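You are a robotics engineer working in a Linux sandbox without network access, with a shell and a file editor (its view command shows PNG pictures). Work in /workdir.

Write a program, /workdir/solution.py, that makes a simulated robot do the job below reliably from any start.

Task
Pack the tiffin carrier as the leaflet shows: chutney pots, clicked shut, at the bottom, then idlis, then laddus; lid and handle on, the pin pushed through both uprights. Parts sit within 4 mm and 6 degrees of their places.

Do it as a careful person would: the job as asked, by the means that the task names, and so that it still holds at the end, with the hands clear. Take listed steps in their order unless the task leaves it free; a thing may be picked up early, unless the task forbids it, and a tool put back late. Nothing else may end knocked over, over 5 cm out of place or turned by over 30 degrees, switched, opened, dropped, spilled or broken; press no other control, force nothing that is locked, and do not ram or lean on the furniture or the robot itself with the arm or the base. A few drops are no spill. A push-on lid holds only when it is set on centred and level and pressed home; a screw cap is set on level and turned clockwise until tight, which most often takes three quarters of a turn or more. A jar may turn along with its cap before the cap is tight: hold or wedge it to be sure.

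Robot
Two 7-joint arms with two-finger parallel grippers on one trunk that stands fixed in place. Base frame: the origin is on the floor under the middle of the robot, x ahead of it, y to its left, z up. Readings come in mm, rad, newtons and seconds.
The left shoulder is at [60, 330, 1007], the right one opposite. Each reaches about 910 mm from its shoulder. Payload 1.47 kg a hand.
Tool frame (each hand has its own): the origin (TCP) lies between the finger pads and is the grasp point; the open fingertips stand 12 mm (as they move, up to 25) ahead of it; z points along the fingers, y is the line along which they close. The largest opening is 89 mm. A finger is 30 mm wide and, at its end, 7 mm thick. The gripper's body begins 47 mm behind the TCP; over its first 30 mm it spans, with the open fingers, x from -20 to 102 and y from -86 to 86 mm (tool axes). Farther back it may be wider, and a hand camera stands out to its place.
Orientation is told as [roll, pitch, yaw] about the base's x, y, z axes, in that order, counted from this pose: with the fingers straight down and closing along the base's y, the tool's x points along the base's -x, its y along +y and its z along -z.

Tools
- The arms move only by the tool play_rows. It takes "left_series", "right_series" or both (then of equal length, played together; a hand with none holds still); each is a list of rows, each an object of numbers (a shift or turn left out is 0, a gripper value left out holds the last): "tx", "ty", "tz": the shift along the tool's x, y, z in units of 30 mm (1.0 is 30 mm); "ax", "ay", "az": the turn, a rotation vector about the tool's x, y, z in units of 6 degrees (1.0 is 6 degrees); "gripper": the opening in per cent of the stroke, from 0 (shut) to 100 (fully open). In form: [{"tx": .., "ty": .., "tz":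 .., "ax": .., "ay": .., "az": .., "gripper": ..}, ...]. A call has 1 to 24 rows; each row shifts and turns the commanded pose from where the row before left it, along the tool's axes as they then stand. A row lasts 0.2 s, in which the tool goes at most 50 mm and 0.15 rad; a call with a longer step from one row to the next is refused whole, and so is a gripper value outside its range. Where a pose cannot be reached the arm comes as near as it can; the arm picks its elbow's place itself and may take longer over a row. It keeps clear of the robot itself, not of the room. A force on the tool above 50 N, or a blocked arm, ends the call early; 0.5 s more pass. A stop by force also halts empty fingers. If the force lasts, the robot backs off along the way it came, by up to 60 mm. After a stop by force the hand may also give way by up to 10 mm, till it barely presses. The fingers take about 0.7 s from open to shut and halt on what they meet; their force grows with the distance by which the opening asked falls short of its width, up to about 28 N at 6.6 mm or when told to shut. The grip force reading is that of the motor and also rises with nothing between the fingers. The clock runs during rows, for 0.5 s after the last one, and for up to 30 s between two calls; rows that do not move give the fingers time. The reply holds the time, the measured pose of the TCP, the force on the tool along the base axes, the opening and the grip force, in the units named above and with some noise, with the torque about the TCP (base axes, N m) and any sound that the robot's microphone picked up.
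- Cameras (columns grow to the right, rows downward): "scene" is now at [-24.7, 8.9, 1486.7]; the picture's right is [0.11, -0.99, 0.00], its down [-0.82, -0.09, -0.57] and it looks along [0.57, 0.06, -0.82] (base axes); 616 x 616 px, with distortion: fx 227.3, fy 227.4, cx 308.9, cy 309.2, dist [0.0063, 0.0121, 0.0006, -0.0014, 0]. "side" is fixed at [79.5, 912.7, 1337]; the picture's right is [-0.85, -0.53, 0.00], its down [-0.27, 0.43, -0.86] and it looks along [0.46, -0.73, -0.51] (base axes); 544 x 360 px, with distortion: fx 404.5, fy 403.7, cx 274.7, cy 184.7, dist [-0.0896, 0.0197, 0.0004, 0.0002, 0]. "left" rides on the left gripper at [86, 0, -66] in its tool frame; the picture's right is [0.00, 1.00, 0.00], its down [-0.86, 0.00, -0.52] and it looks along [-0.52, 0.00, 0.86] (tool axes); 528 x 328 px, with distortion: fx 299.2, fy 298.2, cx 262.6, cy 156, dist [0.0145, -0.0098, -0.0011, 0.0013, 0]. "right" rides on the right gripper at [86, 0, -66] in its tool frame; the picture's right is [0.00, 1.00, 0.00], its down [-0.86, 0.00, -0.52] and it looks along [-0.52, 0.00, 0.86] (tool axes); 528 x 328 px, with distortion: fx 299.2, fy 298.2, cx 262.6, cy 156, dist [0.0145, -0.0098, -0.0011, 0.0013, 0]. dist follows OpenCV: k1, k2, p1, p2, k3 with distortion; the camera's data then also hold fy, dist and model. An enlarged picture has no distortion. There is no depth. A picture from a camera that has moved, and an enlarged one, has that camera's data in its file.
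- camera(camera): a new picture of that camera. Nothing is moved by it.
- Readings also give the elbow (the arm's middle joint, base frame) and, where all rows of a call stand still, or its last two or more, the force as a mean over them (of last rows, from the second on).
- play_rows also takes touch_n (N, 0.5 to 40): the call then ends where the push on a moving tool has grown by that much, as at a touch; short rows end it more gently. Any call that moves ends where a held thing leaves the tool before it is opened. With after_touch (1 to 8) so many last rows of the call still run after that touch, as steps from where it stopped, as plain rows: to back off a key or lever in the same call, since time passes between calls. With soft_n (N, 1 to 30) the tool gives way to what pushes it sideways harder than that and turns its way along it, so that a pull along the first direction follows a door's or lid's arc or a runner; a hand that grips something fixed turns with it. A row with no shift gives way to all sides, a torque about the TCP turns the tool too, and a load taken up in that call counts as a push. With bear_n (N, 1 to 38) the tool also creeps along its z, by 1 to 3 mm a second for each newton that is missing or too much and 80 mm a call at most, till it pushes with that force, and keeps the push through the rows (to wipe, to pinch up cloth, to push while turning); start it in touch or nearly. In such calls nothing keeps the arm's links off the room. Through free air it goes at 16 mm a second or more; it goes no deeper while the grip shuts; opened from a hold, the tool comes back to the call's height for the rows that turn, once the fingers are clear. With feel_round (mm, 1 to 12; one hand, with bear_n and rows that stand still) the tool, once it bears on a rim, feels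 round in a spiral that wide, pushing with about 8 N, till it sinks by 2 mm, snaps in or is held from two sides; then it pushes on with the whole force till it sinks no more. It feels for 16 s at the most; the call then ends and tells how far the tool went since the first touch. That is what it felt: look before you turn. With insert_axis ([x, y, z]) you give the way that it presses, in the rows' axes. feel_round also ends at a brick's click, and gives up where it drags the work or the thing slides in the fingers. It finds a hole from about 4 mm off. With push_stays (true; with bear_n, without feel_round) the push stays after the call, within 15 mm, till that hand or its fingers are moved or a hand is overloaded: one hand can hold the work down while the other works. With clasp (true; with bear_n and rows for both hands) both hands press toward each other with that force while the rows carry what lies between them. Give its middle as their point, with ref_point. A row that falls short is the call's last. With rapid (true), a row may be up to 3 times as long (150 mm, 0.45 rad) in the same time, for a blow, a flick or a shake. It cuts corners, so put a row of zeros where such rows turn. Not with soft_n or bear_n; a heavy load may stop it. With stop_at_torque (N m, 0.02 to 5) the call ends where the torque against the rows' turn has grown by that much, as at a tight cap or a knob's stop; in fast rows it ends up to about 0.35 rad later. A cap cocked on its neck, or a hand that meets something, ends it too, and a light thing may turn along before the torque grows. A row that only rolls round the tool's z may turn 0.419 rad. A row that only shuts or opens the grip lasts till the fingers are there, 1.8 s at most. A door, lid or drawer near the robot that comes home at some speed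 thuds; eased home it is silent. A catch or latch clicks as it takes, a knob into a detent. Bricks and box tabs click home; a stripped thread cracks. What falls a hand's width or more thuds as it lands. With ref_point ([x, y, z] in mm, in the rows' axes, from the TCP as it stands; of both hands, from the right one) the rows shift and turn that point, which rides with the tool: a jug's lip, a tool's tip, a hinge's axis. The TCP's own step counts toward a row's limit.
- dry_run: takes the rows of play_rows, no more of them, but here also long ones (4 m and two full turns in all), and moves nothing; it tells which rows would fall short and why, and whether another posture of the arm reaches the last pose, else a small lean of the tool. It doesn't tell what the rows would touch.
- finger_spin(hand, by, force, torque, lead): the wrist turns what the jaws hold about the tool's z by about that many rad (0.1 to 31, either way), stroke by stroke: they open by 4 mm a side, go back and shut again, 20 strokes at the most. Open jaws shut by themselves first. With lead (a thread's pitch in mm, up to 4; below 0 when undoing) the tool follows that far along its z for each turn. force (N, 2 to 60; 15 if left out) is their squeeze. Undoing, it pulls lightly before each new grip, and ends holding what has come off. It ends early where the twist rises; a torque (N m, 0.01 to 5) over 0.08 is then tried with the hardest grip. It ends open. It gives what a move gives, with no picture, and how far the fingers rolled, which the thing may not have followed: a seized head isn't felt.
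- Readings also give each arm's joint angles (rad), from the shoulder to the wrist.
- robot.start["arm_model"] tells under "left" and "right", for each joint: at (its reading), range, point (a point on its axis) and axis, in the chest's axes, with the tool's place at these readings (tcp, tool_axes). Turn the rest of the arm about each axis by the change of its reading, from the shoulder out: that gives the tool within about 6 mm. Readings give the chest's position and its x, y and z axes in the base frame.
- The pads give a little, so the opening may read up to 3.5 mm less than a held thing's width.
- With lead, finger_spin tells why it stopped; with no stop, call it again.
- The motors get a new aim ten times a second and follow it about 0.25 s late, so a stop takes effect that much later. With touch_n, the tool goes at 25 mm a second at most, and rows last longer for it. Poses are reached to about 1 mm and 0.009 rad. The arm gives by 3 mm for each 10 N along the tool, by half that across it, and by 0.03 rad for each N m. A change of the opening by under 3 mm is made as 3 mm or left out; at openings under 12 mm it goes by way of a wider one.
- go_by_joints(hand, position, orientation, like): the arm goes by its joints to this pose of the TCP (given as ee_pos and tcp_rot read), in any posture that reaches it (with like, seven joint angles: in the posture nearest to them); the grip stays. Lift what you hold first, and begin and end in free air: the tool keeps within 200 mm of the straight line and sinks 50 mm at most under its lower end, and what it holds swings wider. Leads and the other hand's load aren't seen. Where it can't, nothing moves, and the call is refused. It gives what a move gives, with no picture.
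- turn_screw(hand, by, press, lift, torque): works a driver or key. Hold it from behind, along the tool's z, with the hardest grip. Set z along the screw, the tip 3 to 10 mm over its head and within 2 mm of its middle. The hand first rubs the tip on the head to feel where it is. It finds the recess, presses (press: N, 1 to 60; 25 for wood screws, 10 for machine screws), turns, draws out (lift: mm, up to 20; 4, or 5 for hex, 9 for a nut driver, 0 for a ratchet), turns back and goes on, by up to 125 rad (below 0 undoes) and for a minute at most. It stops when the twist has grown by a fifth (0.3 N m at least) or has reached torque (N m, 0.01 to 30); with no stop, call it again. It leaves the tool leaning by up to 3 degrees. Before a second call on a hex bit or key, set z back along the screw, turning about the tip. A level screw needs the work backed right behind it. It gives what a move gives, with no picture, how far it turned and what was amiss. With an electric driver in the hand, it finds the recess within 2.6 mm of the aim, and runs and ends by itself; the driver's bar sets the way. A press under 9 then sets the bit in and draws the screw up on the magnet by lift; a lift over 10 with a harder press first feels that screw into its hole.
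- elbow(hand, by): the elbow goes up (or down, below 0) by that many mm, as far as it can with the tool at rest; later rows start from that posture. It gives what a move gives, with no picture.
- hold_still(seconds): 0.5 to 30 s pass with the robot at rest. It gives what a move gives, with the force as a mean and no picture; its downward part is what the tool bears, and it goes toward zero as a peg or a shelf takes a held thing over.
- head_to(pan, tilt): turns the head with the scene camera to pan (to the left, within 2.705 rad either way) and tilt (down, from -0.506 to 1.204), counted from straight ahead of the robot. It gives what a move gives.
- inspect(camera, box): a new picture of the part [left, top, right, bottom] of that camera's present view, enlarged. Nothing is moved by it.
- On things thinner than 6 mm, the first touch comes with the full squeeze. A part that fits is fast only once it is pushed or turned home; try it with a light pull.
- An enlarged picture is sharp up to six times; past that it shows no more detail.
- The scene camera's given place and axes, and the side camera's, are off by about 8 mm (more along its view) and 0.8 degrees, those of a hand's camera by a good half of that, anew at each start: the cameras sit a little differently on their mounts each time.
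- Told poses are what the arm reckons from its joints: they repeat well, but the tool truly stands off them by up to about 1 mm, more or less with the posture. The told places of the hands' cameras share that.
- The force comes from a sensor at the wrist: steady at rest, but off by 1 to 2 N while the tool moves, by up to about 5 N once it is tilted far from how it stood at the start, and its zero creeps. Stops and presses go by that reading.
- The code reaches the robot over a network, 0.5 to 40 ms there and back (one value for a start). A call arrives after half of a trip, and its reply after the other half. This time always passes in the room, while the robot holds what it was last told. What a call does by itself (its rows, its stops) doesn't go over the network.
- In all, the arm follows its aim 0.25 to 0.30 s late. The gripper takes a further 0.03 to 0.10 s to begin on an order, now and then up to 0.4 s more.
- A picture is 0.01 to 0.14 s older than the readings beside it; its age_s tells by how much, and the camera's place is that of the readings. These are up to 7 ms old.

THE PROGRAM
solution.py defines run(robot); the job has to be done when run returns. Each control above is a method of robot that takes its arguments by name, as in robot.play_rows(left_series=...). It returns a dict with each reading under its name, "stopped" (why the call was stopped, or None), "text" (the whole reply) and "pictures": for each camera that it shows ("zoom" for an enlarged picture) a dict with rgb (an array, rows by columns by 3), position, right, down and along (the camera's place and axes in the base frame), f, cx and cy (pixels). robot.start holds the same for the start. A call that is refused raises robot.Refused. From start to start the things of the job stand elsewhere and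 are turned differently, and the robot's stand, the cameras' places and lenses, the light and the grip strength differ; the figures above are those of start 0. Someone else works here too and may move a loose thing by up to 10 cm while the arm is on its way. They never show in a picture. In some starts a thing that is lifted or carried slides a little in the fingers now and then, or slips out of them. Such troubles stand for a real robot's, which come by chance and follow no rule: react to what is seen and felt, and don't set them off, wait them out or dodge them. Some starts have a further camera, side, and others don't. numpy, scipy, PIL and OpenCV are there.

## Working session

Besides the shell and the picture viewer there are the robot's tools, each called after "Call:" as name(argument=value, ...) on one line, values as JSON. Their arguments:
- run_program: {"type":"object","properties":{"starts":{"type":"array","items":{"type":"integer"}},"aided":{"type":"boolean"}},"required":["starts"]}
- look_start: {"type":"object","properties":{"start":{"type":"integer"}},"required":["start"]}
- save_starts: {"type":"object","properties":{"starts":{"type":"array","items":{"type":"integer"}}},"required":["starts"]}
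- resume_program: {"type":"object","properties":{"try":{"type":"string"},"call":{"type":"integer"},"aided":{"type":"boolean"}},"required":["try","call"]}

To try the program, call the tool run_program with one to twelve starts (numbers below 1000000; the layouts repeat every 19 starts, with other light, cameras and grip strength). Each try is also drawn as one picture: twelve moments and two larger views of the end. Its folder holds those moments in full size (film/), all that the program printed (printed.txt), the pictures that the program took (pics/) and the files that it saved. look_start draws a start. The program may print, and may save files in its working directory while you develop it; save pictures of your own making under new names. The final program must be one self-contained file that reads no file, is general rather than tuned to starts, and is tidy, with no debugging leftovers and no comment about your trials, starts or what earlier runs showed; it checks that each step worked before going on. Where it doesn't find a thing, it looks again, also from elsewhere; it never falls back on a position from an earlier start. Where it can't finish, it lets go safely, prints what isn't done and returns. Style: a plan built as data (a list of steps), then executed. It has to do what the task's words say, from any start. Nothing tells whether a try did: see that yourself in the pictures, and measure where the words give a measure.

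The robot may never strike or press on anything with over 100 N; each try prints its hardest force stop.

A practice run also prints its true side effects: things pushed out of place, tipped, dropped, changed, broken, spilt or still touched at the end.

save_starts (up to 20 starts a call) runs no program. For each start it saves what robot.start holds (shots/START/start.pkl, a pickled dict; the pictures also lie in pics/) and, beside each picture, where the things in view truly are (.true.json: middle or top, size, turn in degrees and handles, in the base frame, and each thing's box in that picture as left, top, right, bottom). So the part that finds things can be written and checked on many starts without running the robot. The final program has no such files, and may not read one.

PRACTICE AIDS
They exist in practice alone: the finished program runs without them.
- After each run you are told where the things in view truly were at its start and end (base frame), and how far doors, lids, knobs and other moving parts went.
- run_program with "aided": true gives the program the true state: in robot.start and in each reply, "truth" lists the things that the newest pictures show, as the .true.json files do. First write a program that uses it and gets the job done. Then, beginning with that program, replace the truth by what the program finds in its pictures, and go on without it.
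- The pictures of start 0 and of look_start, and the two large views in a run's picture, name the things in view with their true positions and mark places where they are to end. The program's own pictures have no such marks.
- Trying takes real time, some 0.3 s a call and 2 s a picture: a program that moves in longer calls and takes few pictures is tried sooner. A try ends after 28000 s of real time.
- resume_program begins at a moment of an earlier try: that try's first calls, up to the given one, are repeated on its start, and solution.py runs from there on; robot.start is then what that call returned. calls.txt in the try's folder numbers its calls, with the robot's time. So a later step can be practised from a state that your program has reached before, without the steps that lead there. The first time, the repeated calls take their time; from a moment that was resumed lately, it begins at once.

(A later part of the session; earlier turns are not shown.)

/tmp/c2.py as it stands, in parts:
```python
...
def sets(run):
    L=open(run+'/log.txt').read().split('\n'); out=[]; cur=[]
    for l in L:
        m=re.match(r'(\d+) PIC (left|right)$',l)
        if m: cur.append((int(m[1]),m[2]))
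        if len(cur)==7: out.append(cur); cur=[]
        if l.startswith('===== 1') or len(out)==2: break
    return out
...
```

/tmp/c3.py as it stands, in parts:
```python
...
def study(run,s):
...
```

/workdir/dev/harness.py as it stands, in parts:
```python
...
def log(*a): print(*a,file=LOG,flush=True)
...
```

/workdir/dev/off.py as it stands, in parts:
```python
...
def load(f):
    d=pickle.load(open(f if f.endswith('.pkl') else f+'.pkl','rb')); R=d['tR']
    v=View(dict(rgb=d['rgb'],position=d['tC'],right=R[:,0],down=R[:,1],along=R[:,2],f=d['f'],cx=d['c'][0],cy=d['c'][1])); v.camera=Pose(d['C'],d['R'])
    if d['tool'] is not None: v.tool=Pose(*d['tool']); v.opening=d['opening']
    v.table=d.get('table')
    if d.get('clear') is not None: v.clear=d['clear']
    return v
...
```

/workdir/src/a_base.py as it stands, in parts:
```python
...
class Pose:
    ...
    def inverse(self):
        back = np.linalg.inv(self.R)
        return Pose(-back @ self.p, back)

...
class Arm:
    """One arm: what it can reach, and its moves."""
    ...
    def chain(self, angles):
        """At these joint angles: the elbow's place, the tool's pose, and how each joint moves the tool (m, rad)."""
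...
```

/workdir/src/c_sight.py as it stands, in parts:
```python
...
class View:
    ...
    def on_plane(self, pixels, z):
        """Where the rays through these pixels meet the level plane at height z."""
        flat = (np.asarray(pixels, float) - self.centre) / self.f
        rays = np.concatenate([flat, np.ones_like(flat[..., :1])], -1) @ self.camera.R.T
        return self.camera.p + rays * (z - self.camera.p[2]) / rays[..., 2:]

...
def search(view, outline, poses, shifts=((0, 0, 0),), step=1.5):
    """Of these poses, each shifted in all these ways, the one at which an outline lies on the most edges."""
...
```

```bash
cd /workdir && python - <<'E'
import pickle,glob,numpy as np
for r in sorted(glob.glob('runs/050*'))+sorted(glob.glob('runs/042*')):
    try: s=pickle.load(open(r+'/kin.pkl','rb'))['start']
    except Exception as e: print(r,e); continue
    print(r[-11:],s['chest position'],s['chest axes'][2],s['left_tcp_rot'],s['right_tcp_rot'],s['left_ee_pos'],s['right_ee_pos'])
s=pickle.load(open('runs/050_start74/kin.pkl','rb'))['start']; print(s['text'][:1500])
E
cat >> /tmp/c3.py <<'E'
E
cat > /tmp/c4.py <<'E'
exec(open('/tmp/c3.py').read().split("for run in [")[0])
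for run in ['/workdir/runs/050_start74','/workdir/runs/050_start85','/workdir/runs/050_start79']:
  for s in sets(run):
    vs,links,mis=study(run,s)
    def m3(x,roll):
        mis(np.r_[x[:2],x[5]*roll,0],[0,1,2,3])
        def onp(v,px):
            z=740+x[2]; p=v.on_plane(px,z)
            for _ in range(2):
                zz=z+np.radians(x[3])*(p[:,0]-450)+np.radians(x[4])*(p[:,1]-295*np.sign(p[0,1]))
                p=v.camera.p+(p-v.camera.p)*((zz-v.camera.p[2])/(p[:,2]-v.camera.p[2]))[:,None]
            return p
        return np.concatenate([(onp(a,h)-onp(b,th))[:,:2].ravel() for a,b,h,th in links]+[x*1e-3])
    for roll in (0,1):
        r=least_squares(m3,np.zeros(6),args=(roll,),loss='cauchy',f_scale=0.7); print('tilted',r.x,'med %.3f cost %.1f'%(np.median(np.abs(r.fun)),r.cost))
E
python /tmp/c4.py | grep -v '^    \['
```

```text
050_start57 [-0.1, -0.0, 1007.1] [0.0, 0.0, 1.0] [0.0, 0.0, 0.0] [0.0, 0.0, 0.0] [386.3, 254.8, 1068.1] [436.5, -154.8, 1007.5]
050_start58 [-0.1, -0.0, 1007.0] [0.0, 0.0, 1.0] [0.0, -0.002, 0.0] [0.0, 0.002, 0.0] [462.0, 268.3, 1010.3] [373.8, -116.2, 1066.8]
050_start63 [0.1, -0.1, 1007.0] [0.0, 0.0, 1.0] [0.002, 0.002, 0.0] [0.0, 0.0, 0.002] [413.8, 207.1, 1087.1] [435.1, -157.7, 1012.9]
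050_start71 [0.0, 0.0, 1007.0] [0.0, 0.0, 1.0] [0.0, 0.0, 0.0] [0.0, 0.0, 0.0] [433.1, 343.0, 999.8] [389.1, -46.0, 1057.6]
050_start72 [0.1, 0.1, 1007.0] [0.0, 0.0, 1.0] [0.0, 0.0, 0.002] [0.0, 0.0, -0.002] [381.5, 89.4, 1069.9] [392.0, -246.0, 1066.3]
050_start74 [-0.0, 0.1, 1007.1] [0.0, 0.0, 1.0] [0.009, 0.0, -0.004] [0.0, 0.0, 0.0] [409.0, 217.3, 1096.6] [425.1, -183.3, 1005.7]
050_start75 [0.1, -0.1, 1006.8] [0.0, 0.0, 1.0] [0.0, 0.0, 0.0] [0.0, 0.0, 0.0] [389.3, 250.0, 1071.5] [370.0, -128.2, 1074.7]
050_start78 [0.2, 0.0, 1006.9] [0.0, 0.0, 1.0] [0.0, 0.0, 0.0] [0.0, 0.0, 0.0] [380.6, 263.5, 1103.5] [447.9, -116.6, 1015.5]
050_start79 [-0.0, 0.1, 1006.9] [0.0, 0.0, 1.0] [0.0, 0.0, 0.0] [0.0, 0.0, -0.002] [488.2, 400.5, 996.3] [385.7, -68.5, 1056.9]
050_start81 [0.1, -0.1, 1007.1] [0.0, 0.0, 1.0] [0.0, 0.0, 0.0] [0.0, 0.0, -0.002] [444.0, 128.9, 1044.6] [432.6, -238.0, 1018.4]
050_start83 [-0.1, -0.0, 1007.1] [0.0, 0.0, 1.0] [0.0, 0.0, -0.002] [0.0, 0.0, 0.0] [392.9, 244.2, 1103.2] [450.6, -104.3, 1007.7]
050_start85 [0.1, 0.2, 1007.0] [0.0, 0.0, 1.0] [-0.001, 0.0, 0.0] [0.0, 0.0, 0.0] [431.2, 167.1, 1037.3] [355.3, -164.7, 1096.0]
042_start55 [-0.1, -0.1, 1006.8] [0.0, 0.0, 1.0] [0.0, 0.0, 0.0] [0.0, 0.002, 0.0] [415.1, 204.0, 1040.7] [423.0, -188.1, 1026.8]
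042_start56 [-0.0, -0.0, 1006.9] [0.0, 0.0, 1.0] [0.0, 0.0, 0.0] [0.0, 0.0, 0.0] [423.6, 187.1, 1079.9] [382.9, -82.2, 1068.7]
042_start57 [-0.1, -0.0, 1007.1] [0.0, 0.0, 1.0] [0.0, 0.0, 0.0] [0.0, 0.0, 0.0] [386.3, 254.8, 1068.1] [436.5, -154.8, 1007.5]
042_start58 [-0.1, -0.0, 1007.0] [0.0, 0.0, 1.0] [0.0, -0.002, 0.0] [0.0, 0.002, 0.0] [462.0, 268.3, 1010.3] [373.8, -116.2, 1066.8]
042_start59 [0.0, 0.0, 1006.9] [0.0, 0.0, 1.0] [0.0, 0.002, 0.002] [0.0, -0.002, 0.0] [383.4, 259.2, 1088.6] [445.6, -126.7, 1015.2]
042_start61 [-0.0, -0.0, 1006.9] [0.0, 0.0, 1.0] [0.0, 0.0, 0.0] [0.0, -0.002, 0.002] [425.3, 182.6, 1015.6] [408.7, -216.4, 1029.6]
042_start62 [0.0, 0.1, 1007.2] [0.0, 0.0, 1.0] [0.002, -0.002, 0.001] [0.0, 0.0, 0.0] [428.4, 176.6, 1040.2] [573.4, -292.8, 1010.6]
042_start63 [0.1, -0.1, 1007.0] [0.0, 0.0, 1.0] [0.002, 0.002, 0.0] [0.0, 0.0, 0.002] [413.8, 207.1, 1087.1] [435.1, -157.7, 1012.9]
042_start64 [0.0, -0.1, 1007.0] [0.0, 0.0, 1.0] [0.0, 0.0, 0.0] [0.0, 0.0, 0.0] [420.6, 192.6, 1041.4] [381.1, -88.8, 1063.4]
042_start66 [0.3, 0.1, 1007.0] [0.0, 0.0, 1.0] [0.0, 0.0, 0.0] [0.0, 0.0, 0.0] [427.8, 176.9, 1057.6] [365.8, -139.3, 1103.0]
042_start68 [-0.1, 0.0, 1006.9] [0.0, 0.0, 1.0] [0.0, 0.002, -0.002] [0.0, -0.002, -0.002] [356.4, 161.6, 1100.4] [557.4, -327.9, 1026.1]
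042_start70 [-0.0, -0.1, 1007.0] [0.0, 0.0, 1.0] [0.0, -0.002, 0.002] [0.0, 0.0, 0.002] [412.1, 210.8, 1089.1] [489.0, -97.1, 1012.0]
t: 0.0
left_ee_pos: [409.0, 217.3, 1096.6]
left_tcp_rot: [0.009, 0.0, -0.004]
left_force: [0.0, 0.0, 0.0]
left_moment: [0.0, 0.0, 0.0]
left_width: 88.8
left_gripper_force: 0.0
left_joint angles: [0.644, -0.386, -0.258, 2.035, -0.105, 1.484, -2.733]
left_elbow: [17.1, 379.0, 1297.8]
right_ee_pos: [425.1, -183.3, 1005.7]
right_tcp_rot: [0.0, 0.0, 0.0]
right_force: [0.0, 0.0, 0.0]
right_moment: [0.0, 0.0, 0.0]
right_width: 88.8
right_gripper_force: 0.0
right_joint angles: [1.426, -0.476, -0.885, 2.201, -0.38, 1.278, -2.428]
right_elbow: [85.1, -439.9, 1283.3]
chest position: [-0.0, 0.1, 1007.1]
chest axes: [[1.0, 0.0004, 0.0], [-0.0004, 1.0, 0.0], [0.0, 0.0, 1.0]]
head pan, tilt: [0.059, 0.864]
050_start74 left links [(0, 1, 36), (0, 2, 36), (0, 3, 31), (0, 4, 25), (0, 5, 30), (1, 2, 32), (1, 3, 27), (1, 4, 21), (1, 5, 24), (2, 3, 52), (2, 4, 31), (2, 5, 34), (3, 4, 29), (3, 5, 30), (4, 5, 34)]
tilted [-0.28 -0.3   0.15 -0.1   0.63  0.  ] med 0.452 cost 206.4
tilted [-0.28 -0.39  0.12 -0.13  0.62  0.66] med 0.462 cost 202.0
050_start74 left links [(0, 1, 40), (0, 2, 34), (0, 3, 35), (0, 4, 27), (0, 5, 34), (1, 2, 33), (1, 3, 33), (1, 4, 24), (1, 5, 29), (2, 3, 55), (2, 4, 29), (2, 5, 34), (3, 4, 30), (3, 5, 35), (4, 5, 39)]
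tilted [-0.28 -0.23 -0.05 -0.12  0.68  0.  ] med 0.712 cost 239.6
tilted [-0.29 -0.37 -0.02 -0.17  0.67  0.96] med 0.666 cost 232.9
050_start85 left links [(0, 1, 31), (0, 2, 30), (0, 3, 29), (0, 4, 30), (0, 5, 29), (1, 2, 27), (1, 3, 27), (1, 4, 24), (1, 5, 25), (2, 3, 36), (2, 4, 28), (2, 5, 29), (3, 4, 26), (3, 5, 26), (4, 5, 34)]
tilted [ 0.45  0.11  0.36 -0.01 -0.07  0.  ] med 0.234 cost 40.7
tilted [ 0.46  0.18  0.33 -0.01 -0.09 -0.59] med 0.211 cost 36.4
050_start85 right links [(0, 1, 10), (0, 2, 11), (0, 3, 12), (0, 4, 11), (0, 5, 12), (1, 2, 9), (1, 3, 10), (1, 4, 8), (1, 5, 9), (2, 3, 24), (2, 4, 12), (2, 5, 12), (3, 4, 14), (3, 5, 13), (4, 5, 14)]
tilted [-0.53  0.17 -0.37  0.03  0.03  0.  ] med 0.188 cost 9.8
tilted [-0.53  0.16 -0.35  0.02  0.02  0.07] med 0.189 cost 9.7
050_start79 left links [(0, 1, 43), (0, 2, 27), (0, 3, 24), (0, 4, 23), (0, 5, 26), (1, 2, 25), (1, 3, 24), (1, 4, 22), (1, 5, 24), (2, 3, 31), (2, 4, 20), (2, 5, 21), (3, 4, 16), (3, 5, 19), (4, 5, 38)]
tilted [-0.04  0.18 -0.58  0.04 -0.06  0.  ] med 0.411 cost 77.5
tilted [-0.04  0.09 -0.55 -0.04  0.03  0.59] med 0.377 cost 70.8
050_start79 right links [(0, 1, 41), (0, 2, 36), (0, 3, 32), (0, 4, 34), (0, 5, 37), (1, 2, 34), (1, 3, 31), (1, 4, 30), (1, 5, 32), (2, 3, 45), (2, 4, 34), (2, 5, 35), (3, 4, 32), (3, 5, 32), (4, 5, 39)]
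tilted [ 0.26  0.46  0.22  0.05 -0.08  0.  ] med 0.163 cost 23.0
tilted [ 0.26  0.47  0.22  0.05 -0.08 -0.09] med 0.164 cost 22.8
```

```bash
cd /workdir && cat > /tmp/c5.py <<'E'
exec(open('/tmp/c3.py').read().split("for run in [")[0])
import io,contextlib
class R_: pass
def joints(run,s,side):
    K=pickle.load(open(run+'/kin.pkl','rb')); r=R_(); r.start=K['start']; arm=Arm(r,dict(K['start']),side)
    qs=[np.array([c for c in K['calls'] if c['h']==side and c['n']<n][-1]['q']) for n,_ in s]; qs.pop(1)
    return arm,qs,K['start']
for run in sys.argv[1:]:
  run='/workdir/runs/'+run
  for s in sets(run):
    with contextlib.redirect_stdout(io.StringIO()): vs,links,mis=study(run,s)
    arm,qs,st=joints(run,s,s[0][1]); print(run[-11:],s[0][1],st[s[0][1]+'_tcp_rot']); 
    if '74' in run: print(np.array(qs))
    def m4(x,js,roll=0):
        mis(np.r_[x[:2],0,0],[0,1,2,3]); dq=np.zeros(7); dq[js]=np.radians(x[3:])
        for v,q in zip(vs,qs):
            a,b=arm.chain(q)[1],arm.chain(q+dq)[1]; v.camera=b*a.inverse()*v.camera
        return np.concatenate([(a.on_plane(h,740+x[2])-b.on_plane(th,740+x[2]))[:,:2].ravel() for a,b,h,th in links]+[x[3:]*2])
    for js in ([],[1],[2],[3],[4],[5],[6],[1,2,3,4,5]):
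        r=least_squares(m4,np.zeros(3+len(js)),args=(js,),loss='cauchy',f_scale=0.7); print('   ',js,r.x,'med %.3f cost %.1f'%(np.median(np.abs(r.fun)),r.cost))
E
python /tmp/c5.py 050_start74 050_start79 050_start85
```

```text
050_start74 left [0.009, 0.0, -0.004]
[[ 0.48 -0.46 -0.07  2.39 -0.03  1.22 -1.67]
 [ 0.42 -0.27 -0.43  2.16  0.2   1.39 -2.14]
 [-0.12 -0.59  0.21  2.55  0.11  0.83  0.01]
 [-0.16  0.04  0.24  1.88 -0.01  1.23  0.08]
 [-0.32 -0.23  0.5   2.11 -0.16  1.45  2.29]
 [-0.35 -0.55  0.13  2.44  0.08  1.24  1.83]]
    [] [-0.29 -0.29  0.3 ] med 0.731 cost 243.0
    [1] [-0.31 -0.28  0.71 -0.07] med 0.726 cost 242.2
    [2] [-0.28 -0.29  0.21  0.06] med 0.609 cost 242.0
    [3] [-0.35 -0.29  0.32  0.11] med 0.655 cost 240.6
    [4] [-0.33 -0.28  0.51  0.44] med 0.206 cost 33.1
    [5] [-0.21 -0.28 -0.7  -0.11] med 0.698 cost 241.2
    [6] [-0.26  0.65 -0.01 -2.29] med 0.718 cost 223.1
    [1, 2, 3, 4, 5] [-0.38 -0.26  0.61 -0.17 -0.06  0.21  0.42 -0.16] med 0.088 cost 9.3
050_start74 left [0.009, 0.0, -0.004]
[[-0.35 -0.45  0.15  2.37  0.07  1.22  1.86]
 [-0.3  -0.13  0.49  2.03 -0.21  1.46  2.32]
 [-0.2   0.12  0.28  1.78 -0.04  1.24  0.09]
 [-0.2  -0.5   0.26  2.48  0.15  0.81 -0.03]
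 [ 0.26 -0.15 -0.29  2.07  0.25  1.41 -2.19]
 [ 0.35 -0.38  0.02  2.32  0.    1.2  -1.73]]
    [] [-0.3  -0.22  0.25] med 0.920 cost 274.7
    [1] [-0.31 -0.22  0.4  -0.03] med 0.924 cost 274.7
    [2] [-0.28 -0.25  0.03  0.15] med 0.686 cost 269.7
    [3] [-0.27 -0.22  0.21 -0.06] med 0.928 cost 274.2
    [4] [-0.34 -0.23  0.5   0.45] med 0.131 cost 18.6
    [5] [-0.1  -0.22 -2.18 -0.27] med 0.740 cost 255.5
    [6] [-0.26  0.83 -0.02 -2.64] med 0.810 cost 250.9
    [1, 2, 3, 4, 5] [-0.34 -0.22 -0.67 -0.08 -0.07  0.26  0.43 -0.23] med 0.091 cost 9.8
050_start79 left [0.0, 0.0, 0.0]
    [] [-0.04  0.18 -0.66] med 0.429 cost 77.9
    [1] [-0.06  0.18 -0.5  -0.12] med 0.322 cost 65.0
    [2] [-0.04  0.18 -0.64  0.03] med 0.405 cost 77.0
    [3] [-0.03  0.18 -0.67 -0.01] med 0.429 cost 77.8
    [4] [-0.05  0.15 -0.49  0.1 ] med 0.201 cost 48.6
    [5] [ 0.05  0.18 -2.07 -0.12] med 0.324 cost 67.6
    [6] [-0.04  0.42 -0.53 -0.63] med 0.392 cost 71.8
    [1, 2, 3, 4, 5] [-0.1   0.15  0.06 -0.15  0.05  0.03  0.15  0.05] med 0.149 cost 21.9
050_start79 right [0.0, 0.0, -0.002]
    [] [0.26 0.46 0.02] med 0.162 cost 24.8
    [1] [ 0.26  0.46  0.04 -0.  ] med 0.162 cost 24.8
    [2] [ 0.25  0.46  0.15 -0.07] med 0.139 cost 18.6
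    [3] [ 0.26  0.46  0.01 -0.01] med 0.168 cost 24.6
    [4] [0.25 0.46 0.05 0.01] med 0.167 cost 24.4
    [5] [0.25 0.46 0.05 0.  ] med 0.162 cost 24.8
    [6] [ 0.25  0.41  0.03 -0.11] med 0.165 cost 24.4
    [1, 2, 3, 4, 5] [ 0.22  0.46  0.44 -0.05 -0.08  0.06  0.02 -0.01] med 0.121 cost 16.8
050_start85 left [-0.001, 0.0, 0.0]
    [] [0.45 0.1  0.35] med 0.232 cost 41.3
    [1] [ 0.45  0.09 -1.5   0.25] med 0.184 cost 29.4
    [2] [0.45 0.1  0.36 0.05] med 0.229 cost 40.4
    [3] [0.44 0.11 0.24 0.04] med 0.224 cost 40.6
    [4] [ 0.45  0.11  0.38 -0.08] med 0.198 cost 28.8
    [5] [0.44 0.11 0.45 0.02] med 0.225 cost 41.1
    [6] [ 0.45 -0.15  0.33  0.62] med 0.214 cost 37.6
    [1, 2, 3, 4, 5] [ 0.5   0.09 -2.26  0.25  0.09  0.04 -0.06 -0.12] med 0.131 cost 17.6
050_start85 right [0.0, 0.0, 0.0]
    [] [-0.53  0.17 -0.28] med 0.199 cost 9.8
    [1] [-0.52  0.18  0.12 -0.05] med 0.191 cost 9.6
    [2] [-0.53  0.17 -0.24 -0.03] med 0.189 cost 9.6
    [3] [-0.53  0.17 -0.14 -0.02] med 0.193 cost 9.6
    [4] [-0.53  0.17 -0.28  0.  ] med 0.199 cost 9.8
    [5] [-0.53  0.17 -0.31 -0.01] med 0.194 cost 9.8
    [6] [-0.53  0.21 -0.28  0.1 ] med 0.193 cost 9.7
    [1, 2, 3, 4, 5] [-0.56  0.18  1.83 -0.15 -0.03 -0.08  0.03  0.1 ] med 0.166 cost 8.7
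```

```bash
cd /workdir && grep -E "=====|CHECK|check|TROUBLE|plan" runs/050_start71/log.txt | cut -c1-170; cat dev/lg.sh
```

```text
===== 0 look at the table try 0 call 0 t 0 cpu 1
===== 1 stand the frame within reach try 0 call 50 t 67.0 cpu 15
===== 2 put tin 1 in the frame try 0 call 64 t 96.9 cpu 15
  plan tin [576.  342.6 740. ] ('left', array([-103.3,    0. ,    0. ]), array([-95.8,   0. ,   0. ]), np.float64(1.3)) 0.2 s
  CHECK put tin 1 in the frame seen [-1.6 -0.2 -0. ] TRUE [-1.  1.  0.] yaw 0.0 tilt 0 
===== 3 pack pot 1 try 0 call 88 t 138.0 cpu 17
  plan pot [432.2 143.2 740. ] ('left', array([107.4,   0. ,   0. ]), array([178.9,   0. ,   0. ]), np.float64(3.7)) 2.6 s
  CHECK pack pot 1 seen [ 0.2 -1.5  0. ] TRUE [1.4 0.5 0. ] yaw 82.0 tilt 0 
===== 4 pack pot 2 try 0 call 114 t 178.3 cpu 20
  plan pot [419.5 246.9 740. ] ('left', array([167.4, -12. ,   0. ]), array([118.9, -12. ,  -0. ]), np.float64(6.9)) 2.2 s
  check pack pot 1 seen [ 0.8 -1.   0. ] TRUE [1.4 0.5 0. ] yaw 82.0 tilt 0 
  CHECK pack pot 2 seen [ 0.4 -0.3  0. ] TRUE [ 1.7 -1.3  0. ] yaw 49.0 tilt 0 
===== 5 pack pot 3 try 0 call 140 t 214.4 cpu 23
  plan pot [457.6 329.5 740. ] ('left', array([-177.6,   -8. ,    0. ]), array([-121.1,   -8. ,    0. ]), np.float64(8.7)) 2.1 s
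  check pack pot 1 seen [ 0.7 -0.2  0. ] TRUE [1.4 0.5 0. ] yaw 82.0 tilt 0 
  check pack pot 2 seen [ 1.  -0.8  0. ] TRUE [ 1.7 -1.3  0. ] yaw 49.0 tilt 0 
  CHECK pack pot 3 seen [0.8 0.8 0. ] TRUE [0.4 0.5 0. ] yaw 60.0 tilt 0 
===== 6 click on cap 1 try 0 call 166 t 251.6 cpu 26
  plan cap [307.  106.9 740. ] ('right', array([122.4,   0. ,   0. ]), array([178.9,   0. ,   0. ]), np.float64(6.7)) 1.9 s
  check pack pot 2 seen [ 0.7 -0.3  0. ] TRUE [ 1.7 -1.3  0. ] yaw 49.0 tilt 0 
  check pack pot 3 seen [1.4 1.1 0. ] TRUE [0.4 0.5 0. ] yaw 59.0 tilt 0 
  CHECK click on cap 1 seen [-0.1 -1.1  0. ] TRUE [  0.4  -0.5 -25. ] yaw 81.0 tilt 0 
!!! TROUBLE the cap is not seen to sit in its place
===== 6 click on cap 1 try 1 call 217 t 326.4 cpu 29
  check pack pot 2 seen [ 0.7 -0.3  0. ] TRUE [ 1.7 -1.3  0. ] yaw 49.0 tilt 0 
  check pack pot 3 seen [1.5 1.2 0. ] TRUE [0.4 0.5 0. ] yaw 59.0 tilt 0 
  CHECK click on cap 1 seen [-0.1 -1.1  0. ] TRUE [  0.4  -0.5 -25. ] yaw 81.0 tilt 0 
  plan cap [555.  88. 773.] ('right', array([-1.,  0.,  0.]), array([-1.2,  0. ,  0. ]), np.float64(13.5)) 2.4 s
  check pack pot 2 seen [ 0.7 -1.1  0. ] TRUE [ 0.8 -0.8  0. ] yaw 49.0 tilt 0 
  check pack pot 3 seen [0.9 0.6 0. ] TRUE [1.3 1.  0. ] yaw 59.0 tilt 0 
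  CHECK click on cap 1 seen [-0.4 -1.1  0. ] TRUE [ -0.6  -0.5 -25. ] yaw 78.0 tilt 0 
!!! TROUBLE the cap is not seen to sit in its place
===== 6 click on cap 1 try 2 call 276 t 418.8 cpu 38
  check pack pot 2 seen [ 0.6 -0.6  0. ] TRUE [ 0.8 -0.8  0. ] yaw 49.0 tilt 0 
  check pack pot 3 seen [1.5 0.8 0. ] TRUE [1.3 1.  0. ] yaw 59.0 tilt 0 
  CHECK click on cap 1 seen [-0.8 -0.6  0. ] TRUE [ -0.6  -0.5 -25. ] yaw 78.0 tilt 0 
  plan cap [554.7  88.1 773. ] ('left', array([179.2,  -8. ,   0. ]), array([178.9,  -8. ,   0. ]), np.float64(14.2)) 3.3 s
  check pack pot 2 seen [ 0.7 -0.6  0. ] TRUE [ 0.3 -1.7  0. ] yaw 49.0 tilt 0 
  check pack pot 3 seen [1.2 1.6 0. ] TRUE [0.8 1.9 0. ] yaw 60.0 tilt 0 
  CHECK click on cap 1 seen [-0.3 -0.4  0. ] TRUE [  1.4  -0.5 -25. ] yaw 76.0 tilt 0 
!!! TROUBLE the cap is not seen to sit in its place
===== 6 click on cap 1 try 3 call 329 t 496.4 cpu 48
  check pack pot 2 seen [ 0.5 -0.1  0. ] TRUE [ 0.3 -1.7  0. ] yaw 49.0 tilt 0 
  check pack pot 3 seen [1.4 1.5 0. ] TRUE [0.8 1.9 0. ] yaw 60.0 tilt 0 
  CHECK click on cap 1 seen [-0.1  0.2  0. ] TRUE [  1.4  -0.5 -25. ] yaw 76.0 tilt 0 
  plan cap [556.3  88.5 773. ] ('left', array([178.9,   0. ,   0. ]), array([178.8,   0. ,   0. ]), np.float64(15.6)) 2.6 s
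  check pack pot 2 seen [ 0.7 -0.8  0. ] TRUE [ 0.3 -1.7  0. ] yaw 49.0 tilt 0 
  check pack pot 3 seen [1.3 1.6 0. ] TRUE [0.8 1.9 0. ] yaw 60.0 tilt 0 
  CHECK click on cap 1 seen [-0.  -1.4  0. ] TRUE [  1.4  -1.5 -25. ] yaw 76.0 tilt 0 
!!! TROUBLE the cap is not seen to sit in its place
===== 6 click on cap 1 try 4 call 381 t 571.8 cpu 56
  check pack pot 2 seen [0.4 0.  0. ] TRUE [ 0.3 -1.7  0. ] yaw 49.0 tilt 0 
  check pack pot 3 seen [1.5 1.8 0. ] TRUE [0.8 1.9 0. ] yaw 60.0 tilt 0 
  CHECK click on cap 1 seen [ 0.4 -0.7  0. ] TRUE [  1.4  -1.5 -25. ] yaw 76.0 tilt 0 
  plan cap [556.5  87.9 773. ] ('right', array([-1.1,  0. ,  0. ]), array([-1.2,  0. ,  0. ]), np.float64(21.5)) 2.9 s
!!! TROUBLE the fingers met something on their way to the cap
===== 6 click on cap 1 try 5 call 396 t 605.0 cpu 66
  check pack pot 2 seen [ 0.8 -0.1  0. ] TRUE [-0.1 -0.4  0. ] yaw 49.0 tilt 0 
  check pack pot 3 seen [1.  1.2 0. ] TRUE [1.3 1.  0. ] yaw 60.0 tilt 0 
  CHECK click on cap 1 seen [ 0.5 -1.1  0. ] TRUE [  0.4  -1.5 -25. ] yaw 76.0 tilt 0 
  plan cap [557.8  85.3 773. ] ('left', array([178.3,   0. ,   0. ]), array([178.2,   0. ,   0. ]), np.float64(23.9)) 3.4 s
  check pack pot 2 seen [0.3 0.5 0. ] TRUE [-0.1 -0.4  0. ] yaw 49.0 tilt 0 
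  check pack pot 3 seen [1.9 0.9 0. ] TRUE [1.3 1.  0. ] yaw 60.0 tilt 0 
  CHECK click on cap 1 seen [ 0.7 -0.5  0. ] TRUE [  0.4  -1.5 -25. ] yaw 76.0 tilt 0 
!!! TROUBLE the cap is not seen to sit in its place
===== 6 click on cap 1 try 6 call 451 t 692.9 cpu 77
  check pack pot 2 seen [ 0.6 -0.   0. ] TRUE [-0.1 -0.4  0. ] yaw 49.0 tilt 0 
  check pack pot 3 seen [1.1 0.6 0. ] TRUE [1.3 1.  0. ] yaw 60.0 tilt 0 
  CHECK click on cap 1 seen [ 0.8 -1.   0. ] TRUE [  0.4  -1.5 -25. ] yaw 76.0 tilt 0 
  plan cap [558.4  86.1 773. ] ('right', array([-1.,  0.,  0.]), array([-1.,  0.,  0.]), np.float64(29.4)) 3.8 s
  check pack pot 2 seen [ 0.8 -0.3  0. ] TRUE [-0.1 -0.4  0. ] yaw 49.0 tilt 0 
  check pack pot 3 seen [1.3 1.3 0. ] TRUE [1.3 1.  0. ] yaw 60.0 tilt 0 
  CHECK click on cap 1 seen [-2.  -0.8  0. ] TRUE [ -1.6  -1.5 -25. ] yaw 76.0 tilt 0 
!!! TROUBLE the cap is not seen to sit in its place
===== 6 click on cap 1 try 7 call 507 t 780.9 cpu 88
  check pack pot 2 seen [0.5 0.  0. ] TRUE [-0.1 -0.4  0. ] yaw 49.0 tilt 0 
  check pack pot 3 seen [1.4 1.4 0. ] TRUE [1.3 1.  0. ] yaw 60.0 tilt 0 
  CHECK click on cap 1 seen [-1.8 -0.5  0. ] TRUE [ -1.6  -1.5 -25. ] yaw 76.0 tilt 0 
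  plan cap [555.   86.6 773. ] ('right', array([-1.1,  8. , -0. ]), array([-1.,  8., -0.]), np.float64(17.0)) 3.2 s
  check pack pot 2 seen [ 0.7 -0.1  0. ] TRUE [-0.9  0.1  0. ] yaw 49.0 tilt 0 
  check pack pot 3 seen [1.5 1.3 0. ] TRUE [3.  2.1 0. ] yaw 60.0 tilt 0 
  CHECK click on cap 1 seen [-1.2 -1.3  0. ] TRUE [ -0.5  -3.5 -25. ] yaw 76.0 tilt 0 
!!! TROUBLE the cap is not seen to sit in its place
#!/bin/bash
# lg.sh RUN_START fromstep [maxlines]
awk -v s="$2" '/^=====/{on=($2==s)} on' /workdir/runs/$1/log.txt | sed -e 's/  */ /g; s/\[ /[/g; s/ \]/]/g; s/'"'touch_n': "'/T/; s/ tilt 0\.0//; s/ tilt 0$//; s/ share/ sh/' | grep -v ' PIC ' | cut -c1-${4:-170} | head -${3:-60}
```

```bash
cd /workdir && sed -n 308,360p src/g_job.py; sed -n 338,352p src/a_base.py
```

```text
        if step in self.placed:
            return [self.placed[step]]
        if not world.loose(step.kind):
            self._look_around(step.kind)
        if not world.loose(step.kind):
            if self.lost_at is not None and apart(self.lost_at, world.frame.pose.p) < 150.0 and not world.packed("lid"):
                self._carry(carrier_spot(world, self.arms, self.lost_at))
            raise Trouble(f"no {step.kind} was found")
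        return sorted(world.loose(step.kind), key=lambda thing: apart(thing.pose.p, world.seat(step).p))

    def _choose(self, step, arms):
        """The easiest way for one of these arms to do a step; a thing that is out of reach is fetched first."""
        world, things, seat = self.world, self._candidates(step), self.world.seat(step)
        for thing in things:
            if move := plan_move(world, arms, thing, seat, self.poses[step]):
                self.poses[step] += [thing.pose * move.grasp, seat * move.spin * move.grasp]
                return move
        for place in free_spots(world, self.arms, things[0])[:12:3] if step not in self.placed else ():
            fetch = plan_move(world, self.arms, things[0], place)
            if fetch and plan_move(world, arms, Thing(step.kind, place * fetch.spin), seat):
                self._pick(fetch)
                self._set_down(place * fetch.spin)
                if move := plan_move(world, arms, things[0], seat):
                    return move
        if not world.packed("lid"):
            self.stand_carrier(step)
        raise Trouble(f"no hand can bring the {step.kind} to its place")

    def _aim(self, step, move):
        """The tool's pose that puts the load in its place."""
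        seat = self.world.seat(step)
        if step.kind == "cap" and not (pot := self.world.pot_at(seat)).shut:
            seat = Pose([*self.world.room_for_cap(pot), seat.p[2]], seat.R)
        return seat * move.spin * self.load.inside.inverse()

    def _sight(self, step, move):
        """Measures the load and its place from where the hand is."""
        arm, world = move.arm, self.world
        if self._measure_load() and step.kind in SMALL and self.tries[step] < 4:
            raise Trouble(f"the {step.kind} slid in the fingers")
        self._look_at_carrier(arm)
        if step.kind == "cap" and arm.pose.p[2] < world.skyline and not (pot := world.pot_at(world.seat(step))).shut:
            self._find(arm, pot, 3.0, 0.0)
        if clearance(self._aim(step, move), hand_boxes(round(arm.width)), np.vstack(world.frame.solids)) < -1.0:
            raise Trouble(f"the {step.kind} has turned in the fingers too far for the hand to pass the uprights")

    def _lower(self, step, move):
        """Lowers the load into its place, trying a little aside where it rests too high. Returns whether it is down."""
        arm, seat, via = move.arm, self._aim(step, move), []
        if step.kind in SMALL:
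            inward, clear = self.world.inward(step.kind, self.world.seat(step)), SOLIDS[step.kind][0][:, 2].max() + 3.0
            arm.settle(seat.raised(LIFT - 5.0).shifted(inward))
            via = [seat.raised(clear + 4.0).shifted(inward), seat.raised(clear)]
        (points, axes), tool = np.moveaxis(lines, 1, 0), link * self.tool
        return points[3], tool, np.vstack([np.cross(axes, tool.p - points).T / 1000.0, axes.T])

    def solved(self, angles, pose):
        """The joint angles nearest to these that put the tool at a pose nearby, as the arm itself picks them."""
        for _ in range(2):
            _, tool, rates = self.chain(angles)
            miss = [*((pose.p - tool.p) / 1000.0), *Rotation.from_matrix(pose.R @ tool.R.T).as_rotvec()]
            angles = angles + np.clip(np.linalg.pinv(rates) @ miss, -0.3, 0.3)
        return angles

    def elbow_room(self, angles, rows):
        """The least room (mm) left to the elbow and the joints while the tool goes through the rows."""
        room = np.inf
        for row in rows:
```

```bash
cd /workdir && dev/lg.sh 050_start71 6 130 190 | grep -v -E "fit|hold"
```

```text
===== 6 click on cap 1 try 0 call 166 t 251.6 cpu 26
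 plan cap [307. 106.9 740.] ('right', array([122.4, 0. , 0.]), array([178.9, 0. , 0.]), np.float64(6.7)) 1.9 s
167 play l 11 t 256.5 [380.4 341. 1199.1] [-120.3 0. -0.1] F [0.7 0.5 0.] w 88.4 0.1 E-11,358,1295 
168 play r 15 t 260.0 [305.4 110.4 959.] [122.3 0. -0.2] F [-0.2 0.1 0.4] w 64.0 0.0 E129,-268,1290 
169 play r 6 t 261.8 [304.7 109.8 818.8] [122.4 0. -0.1] F [-0.2 0. 0.1] w 64.0 0.0 E187,-239,1260 
172 play r 10 {T4.0} t 266.2 [305.9 109.5 763.8] [122.4 0. 0.] F [-0.1 0.1 -0.1] w 64.0 0.0 E210,-219,1239 
 short 0.1
173 play r 2 t 268.3 [306. 109.5 763.7] [122.4 0. 0.] F [0. 0.1 0.2] w 49.6 27.9 E210,-219,1239 
174 play r 5 t 269.9 [305.9 109.9 819.2] [122.4 0. 0.] F [0. 0.3 -0.1] w 49.6 27.7 E185,-238,1261 
175 play r 6 t 271.6 [305.8 109.1 957.9] [122.4 0. 0.] F [-0.1 0.5 -0.2] w 49.6 28.3 E129,-268,1290 
176 play r 10 t 274.2 [553.7 89.3 957.] [179. 0.2 0.] F [-0.1 0.2 -0.2] w 49.6 27.6 E270,-231,1191 
 held cap moved [0.3 -0. 0.] turn [0. -0. 0.] sure 0.83 WAS 
181 play r 5 t 278.2 [554.3 88.2 851.7] [178.9 -0.2 -0.1] F [0.3 0.3 -0.1] w 49.6 28.3 E290,-236,1171 
 held cap moved [-0. 0. 0.] turn [-0. 0. 0.] sure 0.83 WAS 
188 play r 1 t 282.6 [550.8 87.1 846.7] [178.9 -0.2 -0.1] F [-0.3 0.1 0.] w 49.6 27.6 E289,-238,1173 
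189 play r 14 {T4.0} t 285.9 [554.3 88.1 797.5] [179.3 0. -0.1] F [0. 0.6 0.8] w 49.6 27.1 E298,-231,1154 ['stopped in row 12 ']
 short 0.8
190 play r 4 t 287.3 [553.3 87.8 797.4] [179.2 0.3 -0.3] F [0.8 0.6 6.1] w 49.6 28.3 E299,-233,1155 
191 play r 4 t 288.6 [553.1 87.6 797.2] [179.3 0.6 -0.5] F [0.6 1. 11.7] w 49.6 27.8 E297,-235,1158 
192 play r 4 t 290.0 [553.1 87.6 797.1] [179.3 0.6 -0.6] F [-0.5 0.1 14.5] w 49.6 28.2 E298,-233,1158 
193 play r 4 t 291.4 [552.9 87.5 797.] [179.3 0.8 -0.7] F [0.4 0.7 16.6] w 49.6 28.1 E297,-234,1159 
194 play r 4 t 292.7 [552.6 87.3 796.6] [179.2 1. -0.8] F [1.6 1.2 17.6] w 49.6 28.2 E298,-236,1159 
195 play r 4 t 294.1 [552.1 87.2 794.6] [179.3 1. -0.8] F [1.2 1. 18.2] w 49.6 28.5 E298,-236,1159 
196 play r 4 t 295.4 [552.2 87.2 792.2] [179.4 0.9 -0.9] F [0.5 1.7 17.6] w 49.6 27.3 E299,-236,1157 
197 play r 7 t 297.4 [553.6 88. 793.] [179.3 0. 0.] F [-0.2 0.1 0.4] w 49.6 26.8 E300,-230,1152 
198 play r 2 t 298.5 [553.6 88. 793.] [179.3 0. -0.1] F [0. 0.4 0.1] w 53.6 0.0 E300,-230,1152 
199 play r 5 t 300.1 [553.9 88.2 848.4] [179.2 0. -0.1] F [-0.1 0.2 0.2] w 53.6 0.1 E288,-235,1173 
200 play r 1 t 301.4 [556.7 87.7 860.8] [179.2 0. 0.] F [-0.1 0.2 0.1] w 0.0 22.4 E285,-234,1174 
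201 play r 14 {T4.0} t 305.2 [557. 88.5 807.] [179.2 0. 0.] F [-0.1 0.3 0.9] w 0.0 22.6 E298,-232,1155 ['heard: snap', 'stopped in row 13 ']
 short 0.8
202 play r 4 t 306.5 [556.3 87.6 807.] [179.2 0.3 -0.3] F [0.9 0.4 6.] w 0.0 22.0 E298,-234,1158 
203 play r 4 t 307.9 [556.1 87.4 806.8] [179.2 0.5 -0.6] F [0.7 0.9 12.4] w 0.0 22.0 E298,-234,1159 
204 play r 4 t 309.2 [556.1 87.5 806.7] [179.2 0.5 -0.6] F [0. 0.3 15.3] w 0.0 21.6 E298,-234,1159 
205 play r 4 t 310.6 [555.9 87.5 806.7] [179.1 0.6 -0.7] F [0.5 -0.1 17.7] w 0.0 21.7 E296,-235,1160 
206 play r 4 t 311.9 [555.6 87.4 806.6] [179.1 0.8 -0.9] F [1.1 0.6 19.7] w 0.0 22.3 E296,-235,1161 
207 play r 4 t 313.3 [555.5 87.4 806.6] [179.1 0.8 -0.9] F [0.5 0.1 21.3] w 0.0 21.6 E296,-235,1161 
208 play r 4 t 314.6 [555.5 87.3 806.5] [179.2 0.8 -1.] F [-0.2 0.5 23.7] w 0.0 22.0 E297,-237,1161 
209 play r 4 t 316.0 [555.4 87.1 806.5] [179.1 0.9 -1.2] F [0.4 1. 25.8] w 0.0 22.1 E297,-237,1162 
210 play r 4 t 317.3 [555.4 87.2 806.4] [179.1 0.9 -1.2] F [-0.4 0.2 28.7] w 0.0 22.5 E297,-237,1162 
211 play r 4 t 318.7 [555.2 87.1 806.4] [179.1 1.1 -1.4] F [0.6 1.1 30.6] w 0.0 22.0 E297,-238,1161 
212 play r 7 t 320.6 [555.8 87.5 806.9] [179.2 0. 0.] F [0. 0.3 1.4] w 0.0 22.0 E297,-232,1157 
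213 play r 5 t 322.2 [555.9 87.6 862.5] [179.2 0. -0.1] F [-0.2 0.3 0.3] w 0.0 22.6 E286,-234,1176 
214 play r 5 t 323.8 [556.4 87.8 958.5] [179.2 0. -0.1] F [0.2 0.1 0.3] w 0.0 23.0 E271,-230,1190 
215 play r 5 t 325.3 [517.8 87.1 1023.2] [-179.7 20. 0.1] F [-0.4 -0.2 0.] w 88.8 0.2 E193,-262,1265 
 check pack pot 2 seen [0.7 -0.3 0.] TRUE [1.7 -1.3 0.] yaw 49.0 tilt 0 
 check pack pot 3 seen [1.4 1.1 0.] TRUE [0.4 0.5 0.] yaw 59.0 tilt 0 
 CHECK click on cap 1 seen [-0.1 -1.1 0.] TRUE [0.4 -0.5 -25.] yaw 81.0 tilt 0 
!!! TROUBLE the cap is not seen to sit in its place
===== 6 click on cap 1 try 1 call 217 t 326.4 cpu 29
218 play r 15 t 330.3 [377.5 -338.4 1200.1] [119.8 -0.1 -0.2] F [0.2 0.7 0.3] w 88.8 0.0 E-12,-300,1294 
219 play r 1 t 331.1 [379.7 -340.3 1199.8] [119.8 0. -0.1] F [-0.2 0.6 0.6] w 88.8 0.0 E-11,-300,1294 
223 play l 11 t 338.6 [517.1 88. 1024.2] [-179.8 20. 0.1] F [0.6 -0.5 -0.8] w 88.4 0.1 E81,313,1303 
 check pack pot 2 seen [0.7 -0.3 0.] TRUE [1.7 -1.3 0.] yaw 49.0 tilt 0 
 check pack pot 3 seen [1.5 1.2 0.] TRUE [0.4 0.5 0.] yaw 59.0 tilt 0 
 CHECK click on cap 1 seen [-0.1 -1.1 0.] TRUE [0.4 -0.5 -25.] yaw 81.0 tilt 0 
 plan cap [555. 88. 773.] ('right', array([-1., 0., 0.]), array([-1.2, 0. , 0.]), np.float64(13.5)) 2.4 s
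226 play l 11 t 345.1 [380.3 340.3 1199.9] [-120. -0.1 0.] F [0.3 0. -0.1] w 88.4 0.1 E-12,356,1294 
227 play r 24 t 350.4 [503.9 -33. 1025.9] [-68.7 -0.1 0.1] F [-0.3 0.8 0.6] w 52.9 0.0 E158,-285,1284 
228 play r 10 t 353.0 [552.7 88. 955.8] [-1.1 0.2 -0.2] F [-0.1 0.4 0.6] w 52.9 0.0 E259,-219,1199 
229 play r 6 t 354.8 [551.8 87.2 852.3] [-1.2 -0.2 0.3] F [-0.1 0.1 0.3] w 52.9 0.0 E273,-223,1186 
232 play r 10 {T4.0} t 359.2 [554.5 87.4 796.8] [-0.9 -0.1 0.] F [0.1 0.7 0.3] w 52.9 0.0 E286,-216,1164 
 short 0.1
233 play r 2 t 360.9 [554.4 87.3 796.9] [-0.9 -0.1 0.] F [0. 0.2 0.4] w 49.6 27.8 E286,-216,1164 
234 play r 5 t 362.4 [553.9 87.6 851.9] [-0.9 -0.1 0.] F [0.1 0.3 -0.4] w 49.6 27.8 E274,-221,1182 
235 play r 5 t 364.0 [551.9 88. 958.2] [-0.9 -0.1 0.] F [0. 0.5 -0.3] w 49.6 27.8 E257,-222,1201 
 held cap moved [0.3 0. 0.] turn [0. -0. -0.] sure 0.84 ERR pot [1.5 -0.4 24.8] -36 tilt 0 WAS pot [1.2 -0.4 24.8] -36
240 play r 5 t 367.9 [553.5 87.2 851.4] [-0.9 -0.1 0.] F [-0.3 0.5 0.] w 49.6 27.8 E274,-222,1182 
 held cap moved [0. -0. 0.] turn [-0. 0. 0.] sure 0.86 WAS 
247 play r 1 t 372.3 [550.8 87.2 847.4] [-0.9 -0.1 0.] F [-0.3 0.3 -0.2] w 49.6 27.7 E274,-223,1184 
248 play r 14 {T4.0} t 376.1 [554. 87.8 797.] [-0.4 -0.1 0.] F [-0.2 0.5 0.8] w 49.6 27.9 E285,-217,1163 ['stopped in row 13 ']
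 short 0.1
249 play r 4 t 377.4 [553.7 87.5 796.8] [-0.5 -0.4 0.3] F [0.9 1.6 6.1] w 49.6 27.5 E284,-218,1165 
250 play r 4 t 378.8 [553.6 87.5 796.7] [-0.5 -0.7 0.3] F [-0.3 0. 12.9] w 49.6 28.0 E285,-218,1167 
251 play r 4 t 380.1 [553.5 87.3 796.6] [-0.5 -0.9 0.4] F [0.9 1.2 14.7] w 49.6 28.0 E285,-219,1168 
252 play r 4 t 381.5 [553.4 87.3 796.4] [-0.5 -0.9 0.5] F [0.2 0.6 16.] w 49.6 27.8 E285,-219,1168 
```

```bash
cd /workdir && python - <<'E'
import re,glob
for f in sorted(glob.glob('runs/050*/log.txt')+glob.glob('runs/042*/log.txt')):
    L=[l for l in open(f).read().split('\n') if re.match(r'\d+ play|=====|    short',l)]
    out=[]
    for i,l in enumerate(L):
        if 'snap' in l:
            g=lambda l:(re.search(r't [\d.]+ \[\s*(\S+)\s+(\S+)\s+(\S+?)\s*\]',l)[3],re.search(r'F \[\s*(\S+)\s+(\S+)\s+(\S+?)\s*\]',l)[3],re.search(r' w (\S+)',l)[1])
            j=max(k for k in range(i+1) if 'short' in L[k]); 
            k=min(k for k in range(i,len(L)) if re.match(r'\d+ play . 7 ',L[k]))
            z0=float(g(L[j-1])[0]); prev=[x for x in L[:i] if 'play' in x][-1]
            out.append('[sh%s F%s>%s dz %.1f end %.1f w%s%s]'%(L[j].split()[-1],g(prev)[1],g(l)[1],float(g(l)[0])-z0,float(g(L[k])[0])-z0,g(l)[2][:2],' FEEL' if 'touch' in l else ''))
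    print(f[5:16],*out)
E
```

```text
042_start55 [sh0.4 F15.4>17.3 dz -1.6 end -1.4 w0.] [sh1.1 F17.6>18. dz -2.2 end -1.3 w0.] [sh0.8 F16.3>17.4 dz -3.8 end -3.1 w48]
042_start56 [sh0.6 F16.4>17.5 dz -2.3 end -1.6 w48] [sh1.9 F16.2>17.8 dz -2.0 end -1.2 w0.] [sh0.7 F17.2>18.8 dz -1.3 end -0.5 w49]
042_start57
042_start58 [sh1.3 F17.3>18.9 dz -1.9 end -1.3 w0.] [sh0.8 F17.3>18.1 dz -2.0 end -1.6 w48] [sh0.7 F17.4>16.9 dz -1.8 end -1.0 w48]
042_start59 [sh0.6 F17.3>18.5 dz -2.1 end -1.5 w50] [sh0.8 F17.>17.7 dz -2.0 end -1.7 w50] [sh0.5 F16.4>16.8 dz -2.0 end -1.3 w50]
042_start61 [sh2.2 F16.2>17.1 dz -1.9 end -1.2 w0.] [sh0.8 F16.7>16.6 dz -1.9 end -1.4 w50] [sh0.5 F17.4>17.6 dz -1.9 end -1.2 w48]
042_start62 [sh0.1 F17.6>18.3 dz -1.9 end -1.4 w49] [sh0.8 F17.1>17.7 dz -1.6 end -1.4 w48] [sh0.8 F16.6>17.8 dz -2.1 end -1.4 w48]
042_start63 [sh1.0 F16.7>17.7 dz -2.6 end -1.9 w48] [sh0.7 F17.2>18.2 dz -1.4 end -1.2 w49] [sh0.4 F16.6>18.4 dz -2.1 end -1.5 w48]
042_start64 [sh1.0 F16.6>17.5 dz -1.4 end -0.1 w48] [sh0.8 F16.9>16.7 dz -1.8 end -1.3 w49] [sh0.9 F17.3>18. dz -1.5 end -0.7 w49]
042_start66 [sh0.7 F16.8>17.9 dz -1.5 end -1.3 w48] [sh0.6 F16.7>15.5 dz -3.2 end -2.2 w48] [sh0.8 F17.4>17.6 dz -3.0 end -2.3 w49]
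042_start68 [sh0.1 F16.5>18.6 dz -1.7 end -1.0 w0.] [sh1.0 F19.>20.4 dz -1.9 end -1.6 w49] [sh0.7 F16.8>18.5 dz -1.6 end -1.1 w49]
042_start70 [sh0.5 F17.3>18.4 dz -1.7 end -1.1 w50] [sh0.7 F16.6>16.4 dz -1.4 end -0.6 w48] [sh0.8 F18.>18. dz -1.8 end -1.3 w49]
050_start57 [sh0.6 F18.1>19.7 dz -1.8 end -1.1 w0.] [sh0.8 F18.>18.9 dz -1.5 end -1.3 w49] [sh0.6 F17.6>17.5 dz -2.0 end -1.4 w50]
050_start58 [sh0.9 F17.6>18.1 dz -2.2 end -1.6 w48] [sh0.7 F17.1>17.9 dz -2.1 end -1.7 w48] [sh1.2 F17.9>19.1 dz -1.9 end -1.6 w49]
050_start63 [sh0.5 F16.1>17.5 dz -1.8 end -1.3 w0.] [sh0.5 F16.5>20.1 dz -2.2 end -1.0 w0.] [sh0.5 F17.>17.8 dz -2.8 end -2.3 w48]
050_start71 [sh0.8 F0.1>0.9 dz 9.5 end 9.4 w0. FEEL]
050_start72 [sh0.4 F17.4>17.4 dz -1.7 end -1.0 w48] [sh0.6 F16.8>18. dz -1.7 end -1.2 w48] [sh1.1 F14.9>18.1 dz -2.2 end -1.6 w0.]
050_start74
050_start75 [sh0.7 F18.4>20.1 dz -2.9 end -2.4 w48] [sh1.5 F17.7>22.3 dz -2.3 end -1.0 w0.] [sh0.9 F17.8>19.4 dz -2.0 end -1.5 w49]
050_start78 [sh0.4 F18.2>18.5 dz -1.5 end -0.8 w49] [sh0.7 F17.4>18.5 dz -1.8 end -0.9 w49] [sh0.9 F17.5>17.8 dz -1.8 end -1.3 w49]
050_start79 [sh1.2 F15.8>17.2 dz -1.6 end -0.7 w0.] [sh0.8 F17.1>18. dz -3.2 end -2.9 w48] [sh0.3 F16.5>19.4 dz -3.9 end -3.1 w48]
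050_start81 [sh0.6 F17.7>18.5 dz -1.5 end -0.8 w48] [sh1.0 F17.5>18.9 dz -2.7 end -2.2 w48] [sh0.9 F17.1>17.3 dz -1.2 end -0.5 w49]
050_start83 [sh0.4 F16.7>18.1 dz -1.7 end -1.0 w0.] [sh0.9 F17.4>17.3 dz -1.6 end -1.1 w49] [sh0.8 F17.7>18.5 dz -2.1 end -1.6 w50]
050_start85 [sh0.8 F16.2>17.2 dz -5.3 end -4.4 w48] [sh1.3 F15.2>15.8 dz -2.8 end -1.9 w49] [sh0.9 F17.7>18.6 dz -1.9 end -1.1 w48]
```

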